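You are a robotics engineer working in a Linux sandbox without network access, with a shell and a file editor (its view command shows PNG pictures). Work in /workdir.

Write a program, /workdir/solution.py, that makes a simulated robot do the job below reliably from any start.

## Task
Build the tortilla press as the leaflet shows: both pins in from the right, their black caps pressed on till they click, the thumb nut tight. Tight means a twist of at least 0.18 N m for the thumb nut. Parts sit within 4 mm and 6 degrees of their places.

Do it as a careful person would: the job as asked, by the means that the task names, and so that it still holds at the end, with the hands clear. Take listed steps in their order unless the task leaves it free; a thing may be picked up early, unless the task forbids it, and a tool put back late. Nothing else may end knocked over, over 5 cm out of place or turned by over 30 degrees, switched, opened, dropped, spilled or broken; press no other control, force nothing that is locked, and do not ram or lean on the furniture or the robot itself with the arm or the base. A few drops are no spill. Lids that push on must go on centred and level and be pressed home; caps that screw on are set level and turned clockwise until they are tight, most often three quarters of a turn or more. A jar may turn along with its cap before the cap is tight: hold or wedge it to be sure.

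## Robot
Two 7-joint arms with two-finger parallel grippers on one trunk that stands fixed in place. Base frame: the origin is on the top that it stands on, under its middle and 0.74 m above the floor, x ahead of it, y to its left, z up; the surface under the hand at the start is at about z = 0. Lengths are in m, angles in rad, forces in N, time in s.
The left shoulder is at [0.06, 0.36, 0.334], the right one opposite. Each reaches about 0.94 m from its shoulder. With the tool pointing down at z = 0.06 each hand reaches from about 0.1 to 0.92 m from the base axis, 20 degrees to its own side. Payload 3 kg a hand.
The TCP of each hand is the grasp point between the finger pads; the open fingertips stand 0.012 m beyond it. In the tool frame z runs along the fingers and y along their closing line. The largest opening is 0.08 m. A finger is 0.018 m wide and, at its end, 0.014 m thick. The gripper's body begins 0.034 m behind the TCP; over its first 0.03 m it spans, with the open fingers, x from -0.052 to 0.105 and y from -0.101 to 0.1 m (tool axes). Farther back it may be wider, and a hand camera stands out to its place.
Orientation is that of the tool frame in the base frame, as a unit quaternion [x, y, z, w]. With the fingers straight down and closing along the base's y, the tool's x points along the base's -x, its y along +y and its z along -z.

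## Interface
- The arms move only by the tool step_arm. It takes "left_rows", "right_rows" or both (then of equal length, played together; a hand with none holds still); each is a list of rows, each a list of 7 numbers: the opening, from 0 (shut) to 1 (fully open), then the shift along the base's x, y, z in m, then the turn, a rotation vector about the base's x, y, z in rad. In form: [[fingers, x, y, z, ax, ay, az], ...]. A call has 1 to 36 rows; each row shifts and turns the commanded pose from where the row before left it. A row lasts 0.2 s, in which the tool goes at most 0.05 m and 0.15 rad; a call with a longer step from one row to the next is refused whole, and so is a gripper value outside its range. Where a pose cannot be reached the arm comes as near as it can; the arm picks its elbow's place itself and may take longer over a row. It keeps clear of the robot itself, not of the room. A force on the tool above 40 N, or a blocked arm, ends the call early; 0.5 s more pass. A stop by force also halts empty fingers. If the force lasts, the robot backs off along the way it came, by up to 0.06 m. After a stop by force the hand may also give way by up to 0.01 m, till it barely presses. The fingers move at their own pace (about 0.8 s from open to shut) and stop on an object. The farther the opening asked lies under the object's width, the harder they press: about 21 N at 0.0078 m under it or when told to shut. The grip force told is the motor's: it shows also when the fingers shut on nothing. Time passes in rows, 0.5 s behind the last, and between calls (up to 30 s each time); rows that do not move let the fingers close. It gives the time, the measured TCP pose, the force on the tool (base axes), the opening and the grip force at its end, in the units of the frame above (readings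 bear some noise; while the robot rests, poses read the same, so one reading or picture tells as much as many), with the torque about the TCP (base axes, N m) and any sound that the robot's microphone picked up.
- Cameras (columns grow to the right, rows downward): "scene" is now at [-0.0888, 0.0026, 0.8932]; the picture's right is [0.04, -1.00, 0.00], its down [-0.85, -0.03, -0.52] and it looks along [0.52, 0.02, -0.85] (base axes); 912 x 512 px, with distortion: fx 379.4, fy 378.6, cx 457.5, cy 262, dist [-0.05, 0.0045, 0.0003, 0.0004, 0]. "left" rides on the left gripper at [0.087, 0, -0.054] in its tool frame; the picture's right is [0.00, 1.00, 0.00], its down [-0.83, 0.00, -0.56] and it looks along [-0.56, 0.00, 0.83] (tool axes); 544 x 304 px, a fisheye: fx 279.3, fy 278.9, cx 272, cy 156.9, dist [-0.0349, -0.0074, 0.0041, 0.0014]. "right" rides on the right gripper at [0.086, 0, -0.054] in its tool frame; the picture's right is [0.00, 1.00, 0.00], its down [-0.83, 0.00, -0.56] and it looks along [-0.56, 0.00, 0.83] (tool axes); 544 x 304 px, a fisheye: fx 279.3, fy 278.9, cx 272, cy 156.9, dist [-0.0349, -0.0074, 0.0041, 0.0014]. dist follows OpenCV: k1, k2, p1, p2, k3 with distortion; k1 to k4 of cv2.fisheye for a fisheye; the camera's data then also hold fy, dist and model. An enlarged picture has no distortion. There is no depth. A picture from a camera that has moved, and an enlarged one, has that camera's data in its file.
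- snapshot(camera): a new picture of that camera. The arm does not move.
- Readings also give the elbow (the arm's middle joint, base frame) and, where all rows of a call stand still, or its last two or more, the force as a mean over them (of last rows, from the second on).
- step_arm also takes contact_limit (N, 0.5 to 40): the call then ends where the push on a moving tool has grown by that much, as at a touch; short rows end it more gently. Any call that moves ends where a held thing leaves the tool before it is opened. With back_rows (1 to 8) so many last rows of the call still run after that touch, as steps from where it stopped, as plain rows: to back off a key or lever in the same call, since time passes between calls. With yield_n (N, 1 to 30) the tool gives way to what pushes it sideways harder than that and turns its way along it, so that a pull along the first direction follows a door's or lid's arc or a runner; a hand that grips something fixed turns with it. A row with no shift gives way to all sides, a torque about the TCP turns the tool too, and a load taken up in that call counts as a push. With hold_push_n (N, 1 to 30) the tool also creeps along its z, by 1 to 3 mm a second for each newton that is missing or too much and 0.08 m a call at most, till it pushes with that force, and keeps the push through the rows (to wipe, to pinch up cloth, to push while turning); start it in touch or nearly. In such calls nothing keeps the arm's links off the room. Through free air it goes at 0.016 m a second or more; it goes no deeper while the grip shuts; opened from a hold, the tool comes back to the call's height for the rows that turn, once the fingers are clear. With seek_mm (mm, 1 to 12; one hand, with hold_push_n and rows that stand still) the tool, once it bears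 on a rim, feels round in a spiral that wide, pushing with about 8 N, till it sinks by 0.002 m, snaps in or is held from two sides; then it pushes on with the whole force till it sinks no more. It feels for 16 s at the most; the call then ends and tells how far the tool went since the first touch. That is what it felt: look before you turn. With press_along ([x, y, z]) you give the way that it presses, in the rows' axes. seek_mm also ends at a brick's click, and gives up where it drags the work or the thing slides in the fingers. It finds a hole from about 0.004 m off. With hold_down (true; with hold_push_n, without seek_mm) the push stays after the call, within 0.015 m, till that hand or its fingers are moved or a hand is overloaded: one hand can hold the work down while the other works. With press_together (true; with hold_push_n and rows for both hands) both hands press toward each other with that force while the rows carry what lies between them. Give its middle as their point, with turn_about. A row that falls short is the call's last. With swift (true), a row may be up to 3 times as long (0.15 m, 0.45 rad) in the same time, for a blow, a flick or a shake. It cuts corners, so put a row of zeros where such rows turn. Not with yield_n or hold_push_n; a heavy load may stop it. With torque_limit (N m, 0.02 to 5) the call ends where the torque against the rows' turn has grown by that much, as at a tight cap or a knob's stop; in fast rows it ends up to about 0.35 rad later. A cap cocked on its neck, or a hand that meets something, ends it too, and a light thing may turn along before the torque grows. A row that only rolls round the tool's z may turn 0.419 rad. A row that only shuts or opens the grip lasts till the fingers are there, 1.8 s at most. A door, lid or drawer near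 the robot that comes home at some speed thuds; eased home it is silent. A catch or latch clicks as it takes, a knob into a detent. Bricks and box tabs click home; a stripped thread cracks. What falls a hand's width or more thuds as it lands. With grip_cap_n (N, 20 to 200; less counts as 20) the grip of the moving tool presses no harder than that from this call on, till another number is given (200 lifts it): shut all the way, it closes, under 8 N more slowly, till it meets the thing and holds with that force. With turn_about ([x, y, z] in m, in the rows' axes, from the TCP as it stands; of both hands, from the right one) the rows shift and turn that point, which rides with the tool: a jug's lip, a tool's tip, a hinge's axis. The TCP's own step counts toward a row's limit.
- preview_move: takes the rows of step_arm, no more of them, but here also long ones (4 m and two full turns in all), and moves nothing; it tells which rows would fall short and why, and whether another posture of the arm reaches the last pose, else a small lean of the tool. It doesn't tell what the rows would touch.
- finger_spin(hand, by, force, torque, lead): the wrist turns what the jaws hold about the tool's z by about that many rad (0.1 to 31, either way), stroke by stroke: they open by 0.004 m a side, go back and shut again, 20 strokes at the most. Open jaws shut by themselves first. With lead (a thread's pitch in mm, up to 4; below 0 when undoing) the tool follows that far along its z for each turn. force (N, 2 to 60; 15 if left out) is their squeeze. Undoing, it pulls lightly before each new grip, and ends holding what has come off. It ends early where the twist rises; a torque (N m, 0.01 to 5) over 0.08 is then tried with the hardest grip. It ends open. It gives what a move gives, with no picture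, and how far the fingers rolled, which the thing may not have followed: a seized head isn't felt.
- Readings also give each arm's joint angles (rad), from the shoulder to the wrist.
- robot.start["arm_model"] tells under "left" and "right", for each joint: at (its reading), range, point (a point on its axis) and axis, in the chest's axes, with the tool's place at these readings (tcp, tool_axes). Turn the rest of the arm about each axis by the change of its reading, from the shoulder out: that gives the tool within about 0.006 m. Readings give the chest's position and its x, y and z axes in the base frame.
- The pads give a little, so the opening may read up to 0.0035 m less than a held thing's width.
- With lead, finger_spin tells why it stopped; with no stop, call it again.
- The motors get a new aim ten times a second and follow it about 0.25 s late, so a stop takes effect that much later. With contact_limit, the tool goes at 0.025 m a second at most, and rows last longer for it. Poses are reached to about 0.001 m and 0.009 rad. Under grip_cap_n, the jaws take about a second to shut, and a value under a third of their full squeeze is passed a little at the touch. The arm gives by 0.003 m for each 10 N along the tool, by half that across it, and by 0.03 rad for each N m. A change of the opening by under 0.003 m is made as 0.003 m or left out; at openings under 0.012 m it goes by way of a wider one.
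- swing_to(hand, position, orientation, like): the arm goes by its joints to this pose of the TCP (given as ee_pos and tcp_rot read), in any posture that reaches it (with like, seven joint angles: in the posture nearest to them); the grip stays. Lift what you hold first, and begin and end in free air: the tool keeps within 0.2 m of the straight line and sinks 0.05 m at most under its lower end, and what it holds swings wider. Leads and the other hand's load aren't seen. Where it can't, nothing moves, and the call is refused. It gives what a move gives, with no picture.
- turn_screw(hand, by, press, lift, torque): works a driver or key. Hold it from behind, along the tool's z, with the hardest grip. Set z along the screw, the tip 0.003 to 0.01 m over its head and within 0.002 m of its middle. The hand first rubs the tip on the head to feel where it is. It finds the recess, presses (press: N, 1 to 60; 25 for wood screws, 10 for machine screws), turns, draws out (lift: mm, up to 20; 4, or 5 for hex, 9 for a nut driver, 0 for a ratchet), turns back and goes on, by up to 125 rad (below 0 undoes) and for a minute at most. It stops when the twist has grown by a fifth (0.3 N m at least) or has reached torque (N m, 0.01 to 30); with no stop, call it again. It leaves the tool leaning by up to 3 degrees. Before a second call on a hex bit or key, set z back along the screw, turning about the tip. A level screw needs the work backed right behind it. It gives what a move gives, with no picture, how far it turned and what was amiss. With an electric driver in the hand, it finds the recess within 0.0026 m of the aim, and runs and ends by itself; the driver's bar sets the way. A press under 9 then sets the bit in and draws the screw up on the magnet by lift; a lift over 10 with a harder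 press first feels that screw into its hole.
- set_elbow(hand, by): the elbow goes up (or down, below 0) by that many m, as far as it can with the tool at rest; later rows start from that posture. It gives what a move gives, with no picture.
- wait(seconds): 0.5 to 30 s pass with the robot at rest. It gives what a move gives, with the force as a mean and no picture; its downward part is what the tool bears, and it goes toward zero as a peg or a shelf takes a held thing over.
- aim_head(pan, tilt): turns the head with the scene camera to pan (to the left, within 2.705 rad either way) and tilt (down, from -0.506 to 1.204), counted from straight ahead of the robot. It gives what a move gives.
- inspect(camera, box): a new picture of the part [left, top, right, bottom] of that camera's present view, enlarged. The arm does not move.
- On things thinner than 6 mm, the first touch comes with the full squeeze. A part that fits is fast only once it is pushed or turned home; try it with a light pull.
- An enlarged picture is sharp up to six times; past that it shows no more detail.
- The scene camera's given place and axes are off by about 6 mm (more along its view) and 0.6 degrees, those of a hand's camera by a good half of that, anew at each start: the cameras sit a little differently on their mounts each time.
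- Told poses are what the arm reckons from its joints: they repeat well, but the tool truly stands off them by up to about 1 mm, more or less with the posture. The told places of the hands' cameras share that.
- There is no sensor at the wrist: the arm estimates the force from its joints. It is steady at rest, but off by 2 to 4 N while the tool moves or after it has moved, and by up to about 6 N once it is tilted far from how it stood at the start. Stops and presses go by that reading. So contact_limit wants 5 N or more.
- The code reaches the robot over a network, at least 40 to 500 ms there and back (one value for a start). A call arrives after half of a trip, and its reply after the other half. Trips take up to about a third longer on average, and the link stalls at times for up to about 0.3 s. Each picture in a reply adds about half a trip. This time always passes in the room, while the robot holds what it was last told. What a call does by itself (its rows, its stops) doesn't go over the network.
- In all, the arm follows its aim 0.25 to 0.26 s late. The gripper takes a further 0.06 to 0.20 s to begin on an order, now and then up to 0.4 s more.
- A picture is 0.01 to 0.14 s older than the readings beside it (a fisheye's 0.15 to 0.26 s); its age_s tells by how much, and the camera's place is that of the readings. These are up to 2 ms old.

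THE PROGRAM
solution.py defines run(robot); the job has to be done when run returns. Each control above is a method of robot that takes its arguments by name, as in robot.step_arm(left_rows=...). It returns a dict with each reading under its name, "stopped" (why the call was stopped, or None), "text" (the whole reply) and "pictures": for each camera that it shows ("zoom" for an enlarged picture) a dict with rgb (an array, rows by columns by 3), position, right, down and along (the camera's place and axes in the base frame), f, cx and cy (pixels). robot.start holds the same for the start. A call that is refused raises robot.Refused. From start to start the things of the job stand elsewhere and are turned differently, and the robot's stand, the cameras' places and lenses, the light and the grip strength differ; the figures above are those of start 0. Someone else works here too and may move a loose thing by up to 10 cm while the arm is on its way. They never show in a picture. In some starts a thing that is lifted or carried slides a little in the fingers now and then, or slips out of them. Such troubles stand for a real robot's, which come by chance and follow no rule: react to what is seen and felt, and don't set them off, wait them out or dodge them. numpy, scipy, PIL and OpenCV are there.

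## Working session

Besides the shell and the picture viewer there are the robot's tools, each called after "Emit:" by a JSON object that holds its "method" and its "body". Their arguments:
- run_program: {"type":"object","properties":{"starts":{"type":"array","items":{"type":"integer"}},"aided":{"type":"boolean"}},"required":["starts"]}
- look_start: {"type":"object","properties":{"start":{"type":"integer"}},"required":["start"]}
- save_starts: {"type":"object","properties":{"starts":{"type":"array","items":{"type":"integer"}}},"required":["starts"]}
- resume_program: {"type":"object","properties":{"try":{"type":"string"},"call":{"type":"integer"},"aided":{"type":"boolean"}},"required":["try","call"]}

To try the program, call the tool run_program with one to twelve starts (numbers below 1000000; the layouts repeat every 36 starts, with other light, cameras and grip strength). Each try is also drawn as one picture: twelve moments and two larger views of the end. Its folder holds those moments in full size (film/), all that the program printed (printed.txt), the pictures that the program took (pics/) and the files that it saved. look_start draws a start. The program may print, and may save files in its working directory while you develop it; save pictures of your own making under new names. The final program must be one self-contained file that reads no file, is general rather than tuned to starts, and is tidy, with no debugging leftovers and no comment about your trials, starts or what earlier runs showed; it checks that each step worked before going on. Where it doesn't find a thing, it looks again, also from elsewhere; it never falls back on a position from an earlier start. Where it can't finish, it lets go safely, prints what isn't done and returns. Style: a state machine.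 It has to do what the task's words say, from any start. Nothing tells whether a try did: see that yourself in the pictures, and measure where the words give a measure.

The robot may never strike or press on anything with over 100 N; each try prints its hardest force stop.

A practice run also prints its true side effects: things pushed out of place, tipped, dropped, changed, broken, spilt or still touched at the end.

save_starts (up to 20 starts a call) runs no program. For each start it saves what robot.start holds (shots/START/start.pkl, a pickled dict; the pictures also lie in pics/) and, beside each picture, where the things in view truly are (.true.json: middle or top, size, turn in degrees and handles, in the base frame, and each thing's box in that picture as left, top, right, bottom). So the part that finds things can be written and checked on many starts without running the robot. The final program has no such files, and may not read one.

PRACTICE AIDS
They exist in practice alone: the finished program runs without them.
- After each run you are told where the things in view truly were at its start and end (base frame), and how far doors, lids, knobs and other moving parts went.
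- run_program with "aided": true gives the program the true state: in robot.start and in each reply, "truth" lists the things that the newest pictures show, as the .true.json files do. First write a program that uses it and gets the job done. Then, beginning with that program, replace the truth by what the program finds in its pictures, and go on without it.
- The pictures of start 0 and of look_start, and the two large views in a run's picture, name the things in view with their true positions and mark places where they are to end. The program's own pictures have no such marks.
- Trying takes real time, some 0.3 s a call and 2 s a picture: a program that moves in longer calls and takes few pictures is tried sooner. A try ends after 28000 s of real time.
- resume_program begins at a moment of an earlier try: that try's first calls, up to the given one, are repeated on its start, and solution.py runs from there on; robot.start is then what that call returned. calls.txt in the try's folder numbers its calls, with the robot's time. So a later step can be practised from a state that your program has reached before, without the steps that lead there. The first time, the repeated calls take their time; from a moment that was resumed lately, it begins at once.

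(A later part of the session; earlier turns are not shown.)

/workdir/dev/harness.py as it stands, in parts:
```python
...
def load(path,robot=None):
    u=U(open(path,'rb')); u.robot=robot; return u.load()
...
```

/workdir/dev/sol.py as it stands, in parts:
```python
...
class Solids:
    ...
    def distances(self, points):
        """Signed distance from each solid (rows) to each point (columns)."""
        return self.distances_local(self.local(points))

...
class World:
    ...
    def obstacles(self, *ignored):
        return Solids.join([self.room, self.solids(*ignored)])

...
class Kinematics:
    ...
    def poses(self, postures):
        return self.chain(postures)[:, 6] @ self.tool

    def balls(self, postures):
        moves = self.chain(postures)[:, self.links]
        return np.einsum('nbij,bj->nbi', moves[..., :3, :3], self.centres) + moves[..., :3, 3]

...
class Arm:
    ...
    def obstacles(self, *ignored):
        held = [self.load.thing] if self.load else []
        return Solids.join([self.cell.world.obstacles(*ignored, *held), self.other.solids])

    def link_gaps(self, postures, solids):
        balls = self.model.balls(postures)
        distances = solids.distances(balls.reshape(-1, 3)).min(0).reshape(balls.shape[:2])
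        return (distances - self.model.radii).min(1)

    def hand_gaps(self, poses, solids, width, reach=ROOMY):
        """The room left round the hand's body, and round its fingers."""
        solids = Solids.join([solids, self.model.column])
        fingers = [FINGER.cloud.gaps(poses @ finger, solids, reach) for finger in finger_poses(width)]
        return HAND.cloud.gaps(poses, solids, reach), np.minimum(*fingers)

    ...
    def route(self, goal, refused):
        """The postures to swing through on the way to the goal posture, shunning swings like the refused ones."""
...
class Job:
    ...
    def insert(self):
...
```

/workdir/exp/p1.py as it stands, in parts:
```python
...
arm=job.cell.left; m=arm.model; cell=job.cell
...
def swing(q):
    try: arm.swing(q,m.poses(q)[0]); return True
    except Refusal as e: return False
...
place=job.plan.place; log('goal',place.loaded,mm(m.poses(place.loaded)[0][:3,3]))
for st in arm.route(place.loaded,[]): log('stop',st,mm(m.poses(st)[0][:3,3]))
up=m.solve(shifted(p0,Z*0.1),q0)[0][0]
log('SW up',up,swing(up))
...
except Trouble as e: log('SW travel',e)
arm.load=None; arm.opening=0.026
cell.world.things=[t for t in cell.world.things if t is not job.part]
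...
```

Emit:
{"method": "resume_program", "body": {"try": "029_start0", "call": 329}}

```text
start 0: the program ran to its end; ended at 624 s after 22 calls; force stops 0; side effects: press dowel1 is still touched; picture: runs/030_start0/film.png
truly, at the start (base frame, m): short post middle [0.763, -0.335, 0.013], turned -110.0 degrees; tall post middle [0.62, -0.196, 0.058], turned 90.0 degrees; short post middle [0.671, -0.046, 0.013], turned -9.0 degrees; tall post middle [0.62, -0.136, 0.058], turned 90.0 degrees; press plate middle [0.498, -0.276, 0.027], turned 176.0 degrees; dowel middle [0.356, 0.252, 0.005], turned 95.0 degrees; dowel middle [0.356, 0.36, 0.005], turned 85.0 degrees; pressure block middle [0.474, 0.205, 0.013], turned 73.0 degrees; press lever middle [0.55, 0.29, 0.038], turned -180.0 degrees; red grip middle [0.246, 0.263, 0.015], turned 10.0 degrees; long pin middle [0.67, 0.288, 0.022], turned 83.0 degrees; short pin middle [0.615, 0.256, 0.022], turned 88.0 degrees; thumb nut middle [0.38, 0.41, 0.012], turned 167.0 degrees; pin cap middle [0.684, -0.251, 0.015], turned -175.0 degrees; pin cap middle [0.715, -0.197, 0.012], turned -3.0 degrees; press base middle [0.53, 0.024, 0.016], turned 90.0 degrees
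truly, at the end (base frame, m): short post middle [0.631, -0.044, 0.037], turned 90.0 degrees; tall post middle [0.43, 0.048, 0.064], turned 90.0 degrees; short post middle [0.631, 0.092, 0.037], turned 90.0 degrees; tall post middle [0.43, 0.0, 0.064], turned 90.0 degrees; press plate middle [0.553, 0.023, 0.053], turned 90.0 degrees; dowel middle [0.356, 0.252, 0.005], turned 95.0 degrees; dowel middle [0.357, 0.359, 0.149], turned 82.0 degrees; pressure block middle [0.474, 0.205, 0.013], turned 73.0 degrees; press lever middle [0.55, 0.29, 0.038], turned -180.0 degrees; red grip middle [0.246, 0.263, 0.015], turned 10.0 degrees; long pin middle [0.63, 0.023, 0.042], turned 1.0 degrees; short pin middle [0.615, 0.256, 0.022], turned 94.0 degrees; thumb nut middle [0.38, 0.41, 0.012], turned 167.0 degrees; pin cap middle [0.631, -0.067, 0.042], turned 0.0 degrees; pin cap middle [0.715, -0.197, 0.012], turned -3.0 degrees; pin board middle [0.54, 0.284, 0.012], turned 90.0 degrees
osture.tolist(),
                           orientation=Rotation.from_matrix(pose[:3, :3]).as_quat().tolist())
  File "/workdir/dev/sol.py", line 1388, in command
    raise Refusal(f'{control} was refused: {refusal}') from None
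sol.Refusal: swing_to was refused: it found no way there; nothing moved
```

```bash
cd /workdir && grep -v "^  #.*wait" runs/030*/log.txt | head -32 | cut -c1-200; python3 - <<'EOF'
import sys,pickle; sys.path.insert(0,'/workdir/dev')
import sol,glob
m,data=pickle.load(open(glob.glob('/workdir/runs/030*/probe.pkl')[0],'rb'))
print(len(data))
for d in data[:5]: print(d[3][:400])
EOF
```

```text
q [ 0.18  0.19  0.05  2.74  2.39 -0.05 -2.25] low [-2.86 -1.73 -2.86  0.1  -2.86 -0.58 -3.65] high [2.86 1.73 2.86 3.04 2.86 3.12 2.08]
goal [-0.1   0.58  0.32  2.08  1.31  1.32  0.53] [538.4  70.3 151.3]
stop [-0.02  0.33  0.25  2.33  1.6   0.92 -0.2 ] [549.1 126.1 147.6]
stop [-0.1   0.58  0.32  2.08  1.31  1.32  0.53] [538.4  70.3 151.3]
  #330 swing_to REFUSED it found no way there; nothing moved
SW up [ 1.05 -0.17 -0.94  2.68  2.78 -0.41 -2.8 ] False
  #331 swing_to REFUSED it found no way there; nothing moved
SW goal False
  #332 swing_to REFUSED it found no way there; nothing moved
  #333 swing_to REFUSED it found no way there; nothing moved
  #334 swing_to REFUSED it found no way there; nothing moved
  #335 swing_to REFUSED it found no way there; nothing moved
  #336 swing_to REFUSED it found no way there; nothing moved
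  #337 swing_to REFUSED it found no way there; nothing moved
  #338 swing_to REFUSED it found no way there; nothing moved
  #339 swing_to REFUSED it found no way there; nothing moved
  #340 t620 l swing_to  -> [342.6 359.6 108.6] F[-0.6 -1.3 -2.8] w8.8 G21 
  #341 swing_to REFUSED it found no way there; nothing moved
SW travel swing_to was refused: it found no way there; nothing moved
  #342 swing_to REFUSED it found no way there; nothing moved
  #343 swing_to REFUSED it found no way there; nothing moved
  #344 swing_to REFUSED it found no way there; nothing moved
  #345 t623 l swing_to  -> [343.2 359.5 159.2] F[-0.8 -1.8 -1. ] w8.8 G21 
  #346 swing_to REFUSED it found no way there; nothing moved
  #347 swing_to REFUSED it found no way there; nothing moved
  #348 swing_to REFUSED it found no way there; nothing moved
  #349 swing_to REFUSED it found no way there; nothing moved
  #350 swing_to REFUSED it found no way there; nothing moved
  #351 swing_to REFUSED it found no way there; nothing moved
Traceback (most recent call last):
  File "/workdir/dev/harness.py", line 93, in run
    g=dict(globals(),job=job,robot=robot); exec(open(CFG['exp']).read(),g); returnTraceback (most recent call last):
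  File "<stdin>", line 3, in <module>
IndexError: list index out of range
```

```bash
cd /workdir && python3 - <<'EOF'
s=open('exp/p1.py').read()
a=s.index("up=m.solve"); b=s.index("arm.load=None")
s=s[:a]+'''stop=arm.route(place.loaded,[])[0]; sol_=arm.obstacles()
for f in np.linspace(0.1,1,10):
    q=q0+f*(stop-q0); ok=swing(q); qq=q[None]
    log('SW',round(f,1),q,ok,arm.posture-q if ok else '',mm(m.poses(q)[0][:3,3]),'gaps',mm([arm.link_gaps(qq,sol_)[0],*[g[0] for g in arm.hand_gaps(m.poses(q),sol_,0.01,0.2)]]),'col',mm(m.column.distances(m.balls(q)[0][9:]).min(0)-m.radii[9:]).min())
log('SW goal',swing(place.loaded))
'''+s[b:]
open('exp/p1.py','w').write(s)
EOF
grep -A8 "#321 " runs/029_start0/log.txt | cut -c1-150
```

```text
  #321 t600 l 1r [0. 0. 0.]  -> [630.5 136.3  87.1] F[-0.6 -1.7 -2. ] w26.0 
  #322 t606 l swing_to  -> [331.1 362.2  73.4] F[ 0.6 -1.8 -1. ] w26.0 
   resight dowel True 0.95 d [ 0.5 -1.3  0. ] [-0.  -0.   0.1] at [356.5 359.    5. ] [-1.    0.09 -0.  ]
  #325 t609 l 6r [  5.7  -1.8 -29.5]  -> [336.9 360.9  43.7] F[ 0.3 -0.7  0.3] w26.0 
   resight dowel True 0.95 d [-0.   0.1 -0. ] [-0. -0.  0.] at [356.5 359.1   5. ] [-1.    0.09 -0.  ]
== #326 grasp [left dowel] real 861 cpu 249
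  #327 t612 l 5r [  5.2  -0.4 -29.6] {'contact_limit': 8} -> [342.  361.   14.7] F[-0.7 -0.8  0. ] w26.0 
  #328 t613 l 1r [0. 0. 0.]  -> [342.  361.   14.7] F[-0.8 -0.7  0. ] w8.8 G21 
  #329 t615 l 5r [ 0.  0. 44.]  -> [342.4 359.8  57.9] F[-0.3 -1.1 -1.4] w8.8 G21 
```

Emit:
{"method": "resume_program", "body": {"try": "029_start0", "call": 329}}

```text
start 0: the program ran to its end; ended at 724 s after 144 calls; force stops 0; side effects: press dowel1 is still touched; picture: runs/031_start0/film.png
truly, at the start (base frame, m): short post middle [0.763, -0.335, 0.013], turned -110.0 degrees; tall post middle [0.62, -0.196, 0.058], turned 90.0 degrees; short post middle [0.671, -0.046, 0.013], turned -9.0 degrees; tall post middle [0.62, -0.136, 0.058], turned 90.0 degrees; press plate middle [0.498, -0.276, 0.027], turned 176.0 degrees; dowel middle [0.356, 0.252, 0.005], turned 95.0 degrees; dowel middle [0.356, 0.36, 0.005], turned 85.0 degrees; pressure block middle [0.474, 0.205, 0.013], turned 73.0 degrees; press lever middle [0.55, 0.29, 0.038], turned -180.0 degrees; red grip middle [0.246, 0.263, 0.015], turned 10.0 degrees; long pin middle [0.67, 0.288, 0.022], turned 83.0 degrees; short pin middle [0.615, 0.256, 0.022], turned 88.0 degrees; thumb nut middle [0.38, 0.41, 0.012], turned 167.0 degrees; pin cap middle [0.684, -0.251, 0.015], turned -175.0 degrees; pin cap middle [0.715, -0.197, 0.012], turned -3.0 degrees; press base middle [0.53, 0.024, 0.016], turned 90.0 degrees
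truly, at the end (base frame, m): short post middle [0.631, -0.044, 0.037], turned 90.0 degrees; tall post middle [0.43, 0.048, 0.064], turned 90.0 degrees; short post middle [0.631, 0.092, 0.037], turned 90.0 degrees; tall post middle [0.43, 0.0, 0.064], turned 90.0 degrees; press plate middle [0.553, 0.023, 0.053], turned 90.0 degrees; dowel middle [0.356, 0.252, 0.005], turned 95.0 degrees; dowel middle [0.351, 0.215, 0.202], turned 63.0 degrees; pressure block middle [0.474, 0.205, 0.013], turned 73.0 degrees; press lever middle [0.55, 0.29, 0.038], turned -180.0 degrees; red grip middle [0.246, 0.263, 0.015], turned 10.0 degrees; long pin middle [0.63, 0.023, 0.042], turned 1.0 degrees; short pin middle [0.615, 0.256, 0.022], turned 94.0 degrees; thumb nut middle [0.38, 0.41, 0.012], turned 167.0 degrees; pin cap middle [0.631, -0.067, 0.042], turned 0.0 degrees; pin cap middle [0.715, -0.197, 0.012], turned -3.0 degrees; pin board middle [0.54, 0.284, 0.012], turned 90.0 degrees
```

```bash
cd /workdir && grep "^SW\|skip\|Error\|Refusal" runs/031*/log.txt | head -32 | cut -c1-200; python3 - <<'EOF'
import sys,pickle; sys.path.insert(0,'/workdir/dev')
import sol,glob
m,data=pickle.load(open(glob.glob('/workdir/runs/031*/probe.pkl')[0],'rb'))
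print(len(data))
for d in data[:5]: print(d[3][:400])
EOF
```

```text
SW 0.1 [ 0.16  0.2   0.07  2.7   2.31  0.05 -2.04] True [-0.03  0.    0.03 -0.   -0.01 -0.    0.  ] [379.1 340.7  56.1] gaps [44.3 59.6 34.1] col 129.1
SW 0.2 [ 0.14  0.22  0.09  2.66  2.23  0.14 -1.84] True [ 0.03 -0.   -0.03  0.   -0.02  0.    0.02] [413.3 319.1  57.2] gaps [54.  40.1 32.7] col 135.5
SW 0.3 [ 0.12  0.23  0.11  2.62  2.15  0.24 -1.63] True [ 0.01 -0.   -0.01  0.   -0.    0.    0.  ] [444.2 295.4  61.3] gaps [64.2 31.3 34.7] col 142.0
SW 0.4 [ 0.1   0.24  0.13  2.58  2.07  0.34 -1.43] True [-0.01 -0.    0.    0.    0.01  0.   -0.01] [471.6 270.3  68.2] gaps [75.  34.6 33.4] col 148.8
SW 0.5 [ 0.08  0.26  0.15  2.53  1.99  0.43 -1.22] True [-0.01 -0.    0.01  0.   -0.01  0.   -0.  ] [495.  244.5  77.5] gaps [86.2 33.2 35. ] col 155.8
SW 0.6 [ 0.06  0.27  0.17  2.49  1.91  0.53 -1.02] True [-0.01 -0.    0.02 -0.    0.   -0.   -0.01] [514.2 218.5  88.8] gaps [95.8 36.  43.4] col 163.0
SW 0.7 [ 0.04  0.29  0.19  2.45  1.83  0.63 -0.81] True [-0.01  0.    0.01 -0.    0.   -0.01 -0.01] [529.2 193.1 101.9] gaps [94.2 29.  50.5] col 170.4
SW 0.8 [ 0.02  0.3   0.21  2.41  1.75  0.73 -0.61] True [-0.01 -0.    0.01 -0.   -0.   -0.   -0.  ] [539.9 168.8 116.3] gaps [92.4 35.5 63.7] col 178.0
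SW 0.9 [-0.    0.32  0.23  2.37  1.67  0.82 -0.4 ] True [-0.  0.  0. -0. -0. -0. -0.] [546.4 146.3 131.7] gaps [90.5 49.9 60.6] col 185.9
SW 1.0 [-0.02  0.33  0.25  2.33  1.6   0.92 -0.2 ] True [ 0.01  0.   -0.01 -0.    0.    0.01  0.  ] [549.1 126.1 147.6] gaps [88.4 69.1 58.1] col 194.0
SW goal True
skip swing_to was refused: it found no way there; nothing moved
skip swing_to was refused: it found no way there; nothing moved
72
left hand would fall short: row 2 (row 2: the arm would meet the robot's body; short by 0.062 m and 0.0 rad; no clear posture reaches the last pose from here)
every row is in reach
every row is in reach
left hand would fall short: row 2 (row 2: the arm would meet the robot's body; short by 0.1 m and 0.0 rad; no clear posture reaches the last pose from here)
left hand would fall short: row 2 (row 2: the arm would meet the robot's body; short by 0.019 m and 0.0 rad; no clear posture reaches the last pose from here; it does with the tool turned by [0.157, 0.122, -0.157] rad about the base axes)
```

```bash
cd /workdir && ls && wc -l src/*.py
```

```text
build.py
cfg.py
dev
exp
lg.sh
mont.py
ov.py
pics
runs
shots
solution.py
src
start0
tr.py
v
   328 src/10_geometry.py
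   209 src/20_parts.py
   191 src/30_fit.py
    64 src/35_world.py
   373 src/40_find.py
   109 src/50_arm.py
   357 src/60_motion.py
   305 src/70_grasps.py
   122 src/80_survey.py
    85 src/85_sight.py
   402 src/90_job.py
  2545 total
```

```bash
cd /workdir && cat src/10_geometry.py src/20_parts.py
```

```text
import itertools
from collections import Counter, namedtuple
from functools import cache, cached_property, partial

import cv2
import numpy as np
from scipy.sparse.csgraph import dijkstra
from scipy.spatial import cKDTree
from scipy.spatial.transform import Rotation

MM = 1e-3
DEG = np.pi / 180
X, Y, Z = np.eye(3)


# ---------------------------------------------------------------- geometry

def unit(v):
    return v / np.maximum(np.linalg.norm(v, axis=-1, keepdims=True), 1e-12)


def turn(vector):
    """Rotation matrix of a rotation vector."""
    return cv2.Rodrigues(np.asarray(vector, float))[0]


def turn_vector(rotation):
    return Rotation.from_matrix(rotation).as_rotvec()


def frame(position=(0, 0, 0), rotation=None):
    pose = np.eye(4)
    pose[:3, 3] = position
    if rotation is not None:
        pose[:3, :3] = rotation
    return pose


def spin(axis, angle):
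    return frame(rotation=turn(axis * angle))


def inverse(pose):
    return frame(-pose[:3, :3].T @ pose[:3, 3], pose[:3, :3].T)


def apply(pose, points):
    return np.asarray(points, float) @ pose[:3, :3].T + pose[:3, 3]


def shifted(pose, shift):
    return frame(pose[:3, 3] + shift, pose[:3, :3])


def nudged(pose, step):
    """The pose shifted by step[:3] and turned about its own origin by step[3:]."""
    return frame(pose[:3, 3] + step[:3], turn(step[3:]) @ pose[:3, :3])


def step_between(start, end):
    return np.r_[end[:3, 3] - start[:3, 3], turn_vector(end[:3, :3] @ start[:3, :3].T)]


def distance(a, b):
    return np.linalg.norm(a[:3, 3] - b[:3, 3])


def angle_between(a, b):
    return np.arccos(np.clip(unit(a) @ unit(b), -1, 1))


def turn_onto(a, b):
    """The shortest rotation that takes direction a to direction b."""
    axis = np.cross(a, b)
    if np.linalg.norm(axis) < 1e-9:
        axis = np.cross(a, X if abs(a[0]) < 0.9 else Y)
    return turn(unit(axis) * angle_between(a, b))


def cross(a, b):
    return a[..., [1, 2, 0]] * b[..., [2, 0, 1]] - a[..., [2, 0, 1]] * b[..., [1, 2, 0]]


class Solids:
    """A set of boxes and cylinders (along their own z), for sight and collision tests."""

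    def __init__(self, poses=(), halves=(), rounds=()):
        self.poses = np.array(poses, float).reshape(-1, 4, 4)
        self.halves = np.array(halves, float).reshape(-1, 3)
        self.rounds = np.array(rounds, bool)

    def __len__(self):
        return len(self.rounds)

    @staticmethod
    def join(sets):
        sets = [Solids(), *sets]
        return Solids(*(np.concatenate([getattr(s, name) for s in sets])
                        for name in ('poses', 'halves', 'rounds')))

    def moved(self, pose):
        return Solids(pose @ self.poses, self.halves, self.rounds)

    def grown(self, margin):
        return Solids(self.poses, self.halves + margin, self.rounds)

    def pick(self, which):
        return Solids(self.poses[which], self.halves[which], self.rounds[which])

    def local(self, points):
        return (points[None] - self.poses[:, None, :3, 3]) @ self.poses[:, :3, :3]

    def distances(self, points):
        """Signed distance from each solid (rows) to each point (columns)."""
        return self.distances_local(self.local(points))

    def distances_local(self, points):
        q = np.abs(points)
        q[self.rounds, :, 0] = np.hypot(q[self.rounds, :, 0], q[self.rounds, :, 1])
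        q[self.rounds, :, 1] = -1
        q -= self.halves[:, None]
        a, b, c = q[..., 0], q[..., 1], q[..., 2]
        outside = np.sqrt(np.maximum(a, 0) ** 2 + np.maximum(b, 0) ** 2 + np.maximum(c, 0) ** 2)
        return outside + np.minimum(np.maximum(np.maximum(a, b), c), 0)

    def near(self, point, reach):
        return self.pick(self.distances(np.array([point]))[:, 0] < reach)

    def hide(self, points, eye):
        """Which points are hidden from the eye."""
        if not len(self) or not len(points):
            return np.zeros(len(points), bool)
        middle = points.mean(0)
        spread = np.linalg.norm(points - middle, axis=1).max()
        centres = self.poses[:, :3, 3] - middle
        sight = eye - middle
        along = np.clip(centres @ sight / (sight @ sight), 0, 1)
        aside = np.linalg.norm(centres - along[:, None] * sight, axis=1)
        close = self.pick(aside < spread + np.linalg.norm(self.halves, axis=1))
        start = close.local(points)
        ray = close.local(eye[None]) - start
        ray[np.abs(ray) < 1e-9] = 1e-9
        half = close.halves[:, None]
        first, second = (-half - start) / ray, (half - start) / ray
        low, high = np.minimum(first, second), np.maximum(first, second)
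        enter = np.maximum(np.maximum(low[..., 0], low[..., 1]), np.maximum(low[..., 2], 0))
        leave = np.minimum(np.minimum(high[..., 0], high[..., 1]), np.minimum(high[..., 2], 1))
        hit = enter < leave
        r = close.rounds
        flat, way = start[r, :, :2], ray[r, :, :2]
        nearest = np.clip(-(flat * way).sum(2) / (way * way).sum(2), enter[r], leave[r])
        hit[r] &= np.linalg.norm(flat + nearest[..., None] * way, axis=2) < close.halves[r, :1]
        return hit.any(0)


def split(points, size):
    """Cut a set of points into compact groups of equal size."""
    if len(points) <= size:
        return [np.resize(points, (size, 3))]
    ordered = points[np.argsort(points[:, np.ptp(points, axis=0).argmax()])]
    return split(ordered[:len(points) // 2], size) + split(ordered[len(points) // 2:], size)


class Cloud:
    """The skin of something that moves, grouped for quick distance tests."""

    def __init__(self, points):
        self.groups = np.array(split(points, 48))
        self.centres = (self.groups.min(1) + self.groups.max(1)) / 2
        self.radii = np.linalg.norm(self.groups - self.centres[:, None], axis=2).max(1)

    def gaps(self, poses, solids, reach):
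        """For each pose the least distance to the solids, as far as it is under `reach`."""
        gaps = np.full(len(poses), reach)
        for first in range(0, len(poses), 100):
            batch = poses[first:first + 100]
            centres = self.centres @ batch[:, :3, :3].transpose(0, 2, 1) + batch[:, None, :3, 3]
            middle = centres.mean((0, 1))
            spread = (np.linalg.norm(centres - middle, axis=2) + self.radii).max()
            close = solids.near(middle, spread + reach)
            rough = close.distances(centres.reshape(-1, 3)).reshape(len(close), *centres.shape[:2])
            solid, pose, group = np.nonzero(rough - self.radii < reach)
            relative = np.linalg.inv(close.poses)[solid] @ batch[pose]
            local = self.groups[group] @ relative[:, :3, :3].transpose(0, 2, 1) + relative[:, None, :3, 3]
            np.minimum.at(gaps, first + pose, close.pick(solid).distances_local(local).min(1))
        return gaps


class Shape:
    """A rigid model: solids, sample points on its edges and on its skin. Sizes are given in mm."""

    def __init__(self, spacing):
        self.spacing = spacing
        self.solids = Solids()
        self.edges = np.zeros((0, 4, 3))
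        self.sides = np.zeros((0, 4))
        self.skin = np.zeros((0, 2, 3))
        self.hulls = []

    @cached_property
    def cloud(self):
        return Cloud(self.skin[:, 0])

    @cached_property
    def core(self):
        """Points well inside the solids."""
        random = np.random.default_rng(0)
        areas = np.sort(self.solids.halves)[:, 1:].prod(1)
        which = random.choice(len(areas), 40, p=areas / areas.sum())
        inside = random.uniform(-1, 1, (40, 3)) * np.maximum(self.solids.halves[which] - 3 * MM, 0.3 * MM)
        inside[self.solids.rounds[which], :2] *= 0.75
        return np.einsum('nij,nj->ni', self.solids.poses[which, :3, :3], inside) + self.solids.poses[which, :3, 3]

    def count(self, length, spacing=None):
        return max(2, int(round(length) / (spacing or self.spacing) + 0.5))

    def add_edges(self, points, tangents, first, second):
        parts = np.broadcast_arrays(np.asarray(points) * MM, tangents, first, second)
        self.edges = np.concatenate([self.edges, np.stack(parts, 1)])

    def add_skin(self, points, normals):
        parts = np.broadcast_arrays(np.asarray(points) * MM, normals)
        self.skin = np.concatenate([self.skin, np.stack(parts, 1)])

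    def add_solid(self, centre, half, is_round, rotation=None):
        solid = Solids([frame(np.array(centre) * MM, rotation)], [np.array(half) * MM], [is_round])
        self.solids = Solids.join([self.solids, solid])

    def line(self, start, end, first, second):
        start, end = np.array(start, float), np.array(end, float)
        n = int(3.3 * np.sqrt(self.count(np.linalg.norm(end - start))))
        points = start + (np.arange(n)[:, None] + 0.5) / n * (end - start)
        self.add_edges(points, unit(end - start), first, second)
        return self

    def box(self, xs, ys, zs, drawn=True):
        bounds = np.array([xs, ys, zs], float)
        centre, half = bounds.mean(1), np.abs(np.diff(bounds)[:, 0]) / 2
        self.add_solid(centre, half, False)
        self.hulls.append((centre + half * list(itertools.product((-1, 1), repeat=3))) * MM)
        for i in range(3):
            j, k = (i + 1) % 3, (i + 2) % 3
            a, b, c = np.eye(3)[[i, j, k]]
            if drawn:
                for s, t in itertools.product((-1, 1), repeat=2):
                    middle = centre + s * half[j] * b + t * half[k] * c
                    self.line(middle - half[i] * a, middle + half[i] * a, s * b, t * c)
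            u, v = (np.linspace(-1, 1, self.count(2 * half[m], 2.5 * self.spacing) + 1) * half[m]
                    for m in (j, k))
            grid = (u[:, None, None] * b + v[None, :, None] * c).reshape(-1, 3)
            for s in (-1, 1):
                self.add_skin(centre + s * half[i] * a + grid, s * a)
        return self

    def include(self, other, position, rotation):
        """Add another shape, shifted and turned."""
        pose = frame(np.array(position) * MM, rotation)
        self.solids = Solids.join([self.solids, other.solids.moved(pose)])
        self.add_skin(apply(pose, other.skin[:, 0]) / MM, other.skin[:, 1] @ rotation.T)
        self.add_edges(apply(pose, other.edges[:, 0]) / MM, *other.edges[:, 1:].transpose(1, 0, 2) @ rotation.T)
        self.hulls += [apply(pose, hull) for hull in other.hulls]
        return self

    def ring(self, radius, least=12):
        n = max(least, self.count(2 * np.pi * radius))
        angles = (np.arange(n) + 0.5) * 2 * np.pi / n
        return np.stack([np.cos(angles), np.sin(angles), np.zeros(n)], 1)

    def hole(self, centre, normal, diameter):
        radial = self.ring(diameter / 2, 20) @ turn_onto(Z, normal).T
        self.add_edges(centre + radial * diameter / 2, np.cross(normal, radial), normal, normal)
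        return self

    def square_hole(self, centre, width):
        corners = centre + width / 2 * np.array([[1, 1, 0], [-1, 1, 0], [-1, -1, 0], [1, -1, 0]])
        for i in range(4):
            self.line(corners[i - 1], corners[i], Z, Z)
        return self

    def lathe(self, profile, at=(0, 0)):
        """A turned solid along z; the profile lists (radius, height) from the bottom up."""
        at = np.r_[at, 0.0]
        profile = np.array([(0, profile[0][1]), *profile, (0, profile[-1][1])], float)
        run = np.diff(profile, axis=0)
        normals = unit(np.stack([run[:, 1], -run[:, 0]], 1))
        hull = []
        for (radius, height), below, above in zip(profile[1:-1], normals, normals[1:]):
            radial = self.ring(radius)
            self.add_edges(at + radial * radius + height * Z, np.cross(Z, radial),
                           radial * below[0] + Z * below[1], radial * above[0] + Z * above[1])
            hull.append(at + self.ring(0) * radius + height * Z)
        self.hulls.append(np.concatenate(hull) * MM)
        for (r0, z0), (r1, z1), normal in zip(profile, profile[1:], normals):
            for f in np.linspace(0, 1, self.count(np.hypot(r1 - r0, z1 - z0), 2.5 * self.spacing)):
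                radial = self.ring(max(r0, r1) / 2.5, 8)
                self.add_skin(at + radial * (r0 + f * (r1 - r0)) + (z0 + f * (z1 - z0)) * Z,
                              radial * normal[0] + Z * normal[1])
            if z1 > z0:
                radius = min(r0, r1)
                self.add_solid(at + (z0 + z1) / 2 * Z, (radius, radius, (z1 - z0) / 2), True)
                n = self.count(z1 - z0)
                f = (np.arange(n)[:, None] + 0.5) / n
                points = ((1 - f) * (r0, z0) + f * (r1, z1)) * MM
                self.sides = np.concatenate([self.sides, np.c_[points, np.tile(normal, (n, 1))]])
                self.lathe_at = at * MM
        return self

    def outline(self, eye):
        """Edge points that face the eye (own frame): points, tangents, and outward
        normals, which are zero where the edge isn't part of the silhouette."""
        points, tangents, first, second = self.edges.transpose(1, 0, 2)
        sight = unit(eye - points)
        a, b = (sight * first).sum(1), (sight * second).sum(1)
        keep = np.maximum(a, b) > 0.1
        outward = (first + second) * (np.minimum(a, b) < 0)[:, None]
        found = [(points[keep], tangents[keep], outward[keep])]
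        if len(self.sides):
            eye = eye - self.lathe_at
            radius, height, nr, nz = self.sides.T
            cosine = (radius - nz * (eye[2] - height) / nr) / max(np.hypot(*eye[:2]), 1e-6)
            keep = np.abs(cosine) < 0.98
            radius, height, nr, nz = self.sides[keep].T[:, :, None]
            for sign in (-1, 1):
                angle = np.arctan2(eye[1], eye[0]) + sign * np.arccos(cosine[keep])
                radial = np.stack([np.cos(angle), np.sin(angle), 0 * angle], 1)
                found.append((self.lathe_at + radial * radius + Z * height,
                              Z * nr - radial * nz, radial * nr + Z * nz))
        return tuple(np.concatenate(column) for column in zip(*found))


# ---------------------------------------------------------------- the kit

HALF_TURNS = [spin(axis, np.pi) for axis in (X, Y, Z)]


class Kind:
    """What is known of one sort of thing.

    `tone` is its colour against that of the press base, `rests` the own directions that may
    point up, `twins` the turns that leave it the same (a `turned` thing may also spin round its z),
    `lookalikes` those that nearly do, and `holds` the faces by which the fingers may take it."""

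    def __init__(self, name, shape, tone, rests=(Z,), turned=False, twins=(), lookalikes=(), holds=(),
                 step=None):
        self.name, self.shape, self.tone, self.rests, self.turned = name, shape, tone, rests, turned
        self.twins, self.lookalikes, self.holds = [np.eye(4), *twins], lookalikes, holds
        self.seats = {}
        self.corners = np.concatenate(shape.hulls)
        self.radius = np.linalg.norm(self.corners, axis=1).max()
        self.step = step or np.clip(0.055 * self.radius + 2 * MM, 2.5 * MM, 10 * MM)

    def resting(self, up, position, yaw):
        """The pose in which the thing rests on a level surface at that position."""
        rotation = turn(Z * yaw) @ turn_onto(up, Z)
        return frame(position - Z * (self.corners @ up).min(), rotation)

    @cached_property
    def symmetries(self):
        spins = [spin(Z, angle * DEG) for angle in range(0, 360 if self.turned else 1, 15)]
        return np.array([twin @ each for twin in self.twins for each in spins])

    def levelled(self, pose):
        """The same pose, but with the y of a turned thing level."""
        across = np.cross(Z, pose[:3, 2])
        if not self.turned or np.linalg.norm(across) < 1e-3:
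            return pose
        return frame(pose[:3, 3], np.array([np.cross(unit(across), pose[:3, 2]), unit(across), pose[:3, 2]]).T)

    def matched(self, pose, near):
        """Of the poses in which the thing is the same as in this one, that which is nearest to another."""
        options = [pose @ twin for twin in self.twins]
        if self.turned:
            options = [frame(o[:3, 3], turn_onto(near[:3, 2], o[:3, 2]) @ near[:3, :3]) for o in options]
        return min(options, key=lambda option: np.linalg.norm(step_between(option, near)[3:]))

    def misfit(self, pose, wanted):
        """How far such a thing is from where it is wanted: distance and angle."""
        step = step_between(pose, self.matched(wanted, pose))
        return np.linalg.norm(step[:3]), np.linalg.norm(step[3:])


class Hold:
    """A pair of faces, `width` apart along the axis, with their middle and half size.
    The pads are best set at `aim`, and may be as far as `slide` from it. Given in mm."""

    def __init__(self, axis, width, middle, half, aim=None, slide=0 * Z):
        self.axis, self.width, self.slide = axis, width * MM, slide * MM
        self.middle, self.half = np.array(middle) * MM, np.maximum(half, 0.6) * MM
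        self.aim = self.middle if aim is None else np.array(aim) * MM

    def covers(self, points):
        return (np.abs(points - self.middle) <= self.half).all(1)


def base_shape():
    shape = Shape(4).box((-125, 125), (-85, 85), (0, 32))
    shape.spacing = 1
    for side in (-1, 1):
        shape.square_hole(np.array([102.3, 68 * side, 32]), 17).square_hole(np.array([-98, 23.5 * side, 32]), 17)
    return shape


def post_board_shape():
    shape = Shape(6).box((-165, 165), (-130, 130), (0, 6)).box((60, 100), (-115, 115), (6, 26))
    return shape.square_hole(np.array([80, -90, 26]), 18.8).square_hole(np.array([80, -30, 26]), 18.8)


def pin_board_shape():
    shape = Shape(6).box((-165, 165), (-140, 140), (0, 6)).box((-135, -105), (-115, -25), (6, 18))
    for x, y in ((130, 70), (130, -60), (75, 0), (75, -60)):
        shape.box((x - 8, x + 8), (y - 3, y + 3), (6, 18), drawn=False)
        for side in (-1, 1):
            shape.box((x + 4.6 * side, x + 8 * side), (y - 3, y + 3), (18, 23), drawn=False)
    return shape.hole(np.array([-120, -45, 18]), Z, 11).hole(np.array([-120, -95, 18]), Z, 11)


def leaflet_shape():
    shape = Shape(10).box((-191, 0), (-210.5, 210.5), (0, 2))
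    shape.include(Shape(10).box((-3, 0), (-210.5, 210.5), (0, 296)), (0, 0, 2), turn(-30 * DEG * Y))
    for side in (-1, 1):
        shape.box((-185, -70), (136 * side, 144 * side), (2, 110), drawn=False)
        shape.box((-170, -120), (136 * side, 144 * side), (110, 200), drawn=False)
    return shape


def post_shape(depth, height, hole_height):
    shape = Shape(1.6).box((-13, 13), (-depth / 2, depth / 2), (-height / 2, height / 2))
    shape.box((-8, 8), (-8, 8), (-height / 2 - 18, -height / 2))
    for side in (-1, 1):
        shape.hole(np.array([0, side * depth / 2, hole_height - height / 2]), Y * side, 8.9)
    return shape


def plate_shape():
    shape = Shape(3).box((-90, 63.4), (-75, 75), (-10, 10)).box((63.4, 90), (-55, 55), (-10, 10))
    shape.box((-31.3, -1.3), (-70, 70), (10, 32))
    for side in (-1, 1):
        shape.hole(np.array([-16.3, 38 * side, 32]), Z, 10.6).hole(np.array([78, 55 * side, 0]), Y * side, 8.9)
    return shape


def pin_shape(length):
    tip, head = -length / 2, length / 2 - 12
    return Shape(1.6).lathe([(2, tip - 0.7), (4, tip + 2.3), (4, head), (9, head), (9, head + 11), (8, head + 12)])


def block_shape():
    shape = Shape(2).box((-14, 14), (-55, 55), (-7, 7))
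    for side, face in itertools.product((-1, 1), repeat=2):
        shape.hole(np.array([0, 38 * side, 7 * face]), Z * face, 11)
    return shape


def lever_shape():
    shape = Shape(4).box((-116.8, 116.8), (-11, 11), (-11, 11))
    shape.spacing = 1.5
    shape.lathe([(3.8, 11), (3.8, 51.3), (2.8, 52.3)], (102.7, 0))
    return shape.hole(np.array([-104.1, 11, 0]), Y, 8.9).hole(np.array([-104.1, -11, 0]), -Y, 8.9)


def tube_shape(profile, bore):
    """A tube whose ends are alike; the profile is that of its upper end."""
    shape = Shape(1.3).lathe([(radius, -height) for radius, height in profile[::-1]] + profile)
    return shape.hole(Z * profile[-1][1], Z, bore).hole(-Z * profile[-1][1], -Z, bore)


LIGHT_WOOD, DARK_WOOD, RED_WOOD = (0, 0, -0.1), (0.11, 0.07, -0.78), (0.24, 0, -0.6)
GREY, PAPER, STEEL = (-0.21, 0.3, -0.28), (-0.15, 0.24, -0.05), (-0.16, 0.26, -0.2)
BLACK, RED, BRASS = (-0.17, 0.31, -0.93), (0.75, 0.2, -0.7), (0.09, -0.65, -0.59)
CENTRE = (0, 0, 0)
QUARTER_TURN = [spin(Z, np.pi / 2)]
BASE = Kind('base', base_shape(), None, step=4 * MM)
POST_BOARD = Kind('post board', post_board_shape(), GREY, lookalikes=HALF_TURNS[2:])
PIN_BOARD = Kind('pin board', pin_board_shape(), GREY, lookalikes=HALF_TURNS[2:])
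LEAFLET = Kind('leaflet', leaflet_shape(), PAPER, step=6 * MM)
TALL_POST = Kind('tall post', post_shape(22, 82, 68), DARK_WOOD, (Z, X, Y), False, HALF_TURNS[2:], QUARTER_TURN,
                 [Hold(X, 26, CENTRE, (0, 11, 41), (0, 0, 24), 12 * Z), Hold(Y, 22, CENTRE, (13, 0, 41), (0, 0, 24), 12 * Z)])
SHORT_POST = Kind('short post', post_shape(24, 28, 10), DARK_WOOD, (Z, X, Y, -Z), False, HALF_TURNS[2:], QUARTER_TURN,
                  [Hold(X, 26, CENTRE, (0, 12, 14), slide=5 * Z), Hold(Y, 24, CENTRE, (13, 0, 14), slide=5 * Z),
                   Hold(Z, 46, (0, 0, -9), (7, 7, 0))])
PLATE = Kind('plate', plate_shape(), RED_WOOD, holds=[Hold(X, 30, (-16.3, 0, 21), (0, 70, 11), (-16.3, 0, 26))],
             step=6 * MM)
LONG_PIN = Kind('long pin', pin_shape(186), STEEL, (X,), True, (), HALF_TURNS[:1],
                [Hold(Y, 8, CENTRE, (0, 0, 80), (0, 0, 15), 24 * Z)])
SHORT_PIN = Kind('short pin', pin_shape(96), STEEL, (X,), True, (), HALF_TURNS[:1],
                 [Hold(Y, 8, CENTRE, (0, 0, 35), (0, 0, 12), 10 * Z)])
CAP = Kind('cap', Shape(1).lathe([(8, -9), (9, -8), (9, 7), (7, 9)]).hole(-9 * Z, -Z, 10), BLACK,
           (Z, X, -Z), True, (), HALF_TURNS[:1], [Hold(Y, 18, CENTRE, (0, 0, 7), slide=3 * Z), Hold(Z, 18, CENTRE, (5, 5, 0))])
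DOWEL = Kind('dowel', Shape(1).lathe([(3.8, -18), (5, -16.5), (5, 16.5), (3.8, 18)]), LIGHT_WOOD, (Z, X), True,
             HALF_TURNS[:1], (), [Hold(Y, 10, CENTRE, (0, 0, 16.5), (0, 0, 9), 4 * Z), Hold(Z, 36, CENTRE, (3, 3, 0))])
BLOCK = Kind('block', block_shape(), DARK_WOOD, (Z, X), False, HALF_TURNS, (),
             [Hold(X, 28, CENTRE, (0, 55, 7), slide=48 * Y)])
LEVER = Kind('lever', lever_shape(), LIGHT_WOOD, (Z,), False, (),
             [end @ spin(X, roll * np.pi / 2) for end in (np.eye(4), HALF_TURNS[2]) for roll in (0, 1, -1)][1:],
             [Hold(Y, 22, CENTRE, (116, 0, 11), (10, 0, 0), 60 * X)], 6 * MM)
GRIP = Kind('red grip', tube_shape([(13, 14), (12, 15)], 9.3), RED, (Z, X), True, HALF_TURNS[:1], (),
            [Hold(Y, 26, CENTRE, (0, 0, 15), (0, 0, 2), 7 * Z), Hold(Z, 30, CENTRE, (9, 9, 0))])
NUT = Kind('thumb nut', tube_shape([(13.8, 6)], 8.7), BRASS, (Z, X), True, HALF_TURNS[:1], (),
           [Hold(Y, 27.6, CENTRE, (3, 0, 6))])


def placed(x, y, z, rotation=None):
    return frame(np.array([x, y, z]) * MM, rotation)


HEAD_LEFT = turn(-np.pi / 2 * X)
POST_BOARD.seats = {kind: [placed(80, y, z) for y in (90, 30, -30, -90)] for kind, z in ((TALL_POST, 67), (SHORT_POST, 40))}
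PIN_BOARD.seats = {LONG_PIN: [placed(130, 4, 22, HEAD_LEFT)], SHORT_PIN: [placed(75, -28, 22, HEAD_LEFT)],
                   DOWEL: [placed(-120, y, 24) for y in (-45, -95)]}

Step = namedtuple('Step', 'name kind seat way run short anchor')


def step(name, kind, seat, way, run, short=0, anchor=None):
    """One part of the leaflet: its seat on the base, and the way and length (mm) of its going in.
    The fingers let go of it `short` of its seat. `anchor` names the part that it goes into or onto."""
    return Step(name, kind, seat, way, run * MM, short * MM, anchor)


STEPS = [
    step('left tall post', TALL_POST, placed(-98, 23.5, 73), -Z, 18),
    step('right tall post', TALL_POST, placed(-98, -23.5, 73), -Z, 18),
    step('left short post', SHORT_POST, placed(102.3, 68, 46), -Z, 18),
    step('right short post', SHORT_POST, placed(102.3, -68, 46), -Z, 18),
    step('plate', PLATE, placed(24.3, 0, 42), -Z, 28, 3.5),
    step('long pin', LONG_PIN, placed(102.3, -1, 42, HEAD_LEFT), -Y, 174, 90, 'left short post'),
    step('cap of the long pin', CAP, placed(102.3, -91, 42, HEAD_LEFT.T), Y, 13, 0, 'long pin'),
    step('left dowel', DOWEL, placed(8, 38, 74), -Z, 18, 0, 'plate'),
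    step('right dowel', DOWEL, placed(8, -38, 74), -Z, 18, 0, 'plate'),
    step('pressure block', BLOCK, placed(8, 0, 81), -Z, 18, 0, 'plate'),
    step('lever', LEVER, placed(6.1, 0, 99), -Z, 26),
    step('short pin', SHORT_PIN, placed(-98, -1.5, 99.5, HEAD_LEFT), -Y, 84, 37, 'left tall post'),
    step('cap of the short pin', CAP, placed(-98, -46.5, 99.5, HEAD_LEFT.T), Y, 13, 0, 'short pin'),
    step('red grip', GRIP, placed(108.8, 0, 125), -Z, 41, 0, 'lever'),
    step('thumb nut', NUT, placed(108.8, 0, 146), -Z, 11, 10, 'red grip'),
]
STEPS_BY_NAME = {step.name: step for step in STEPS}
```

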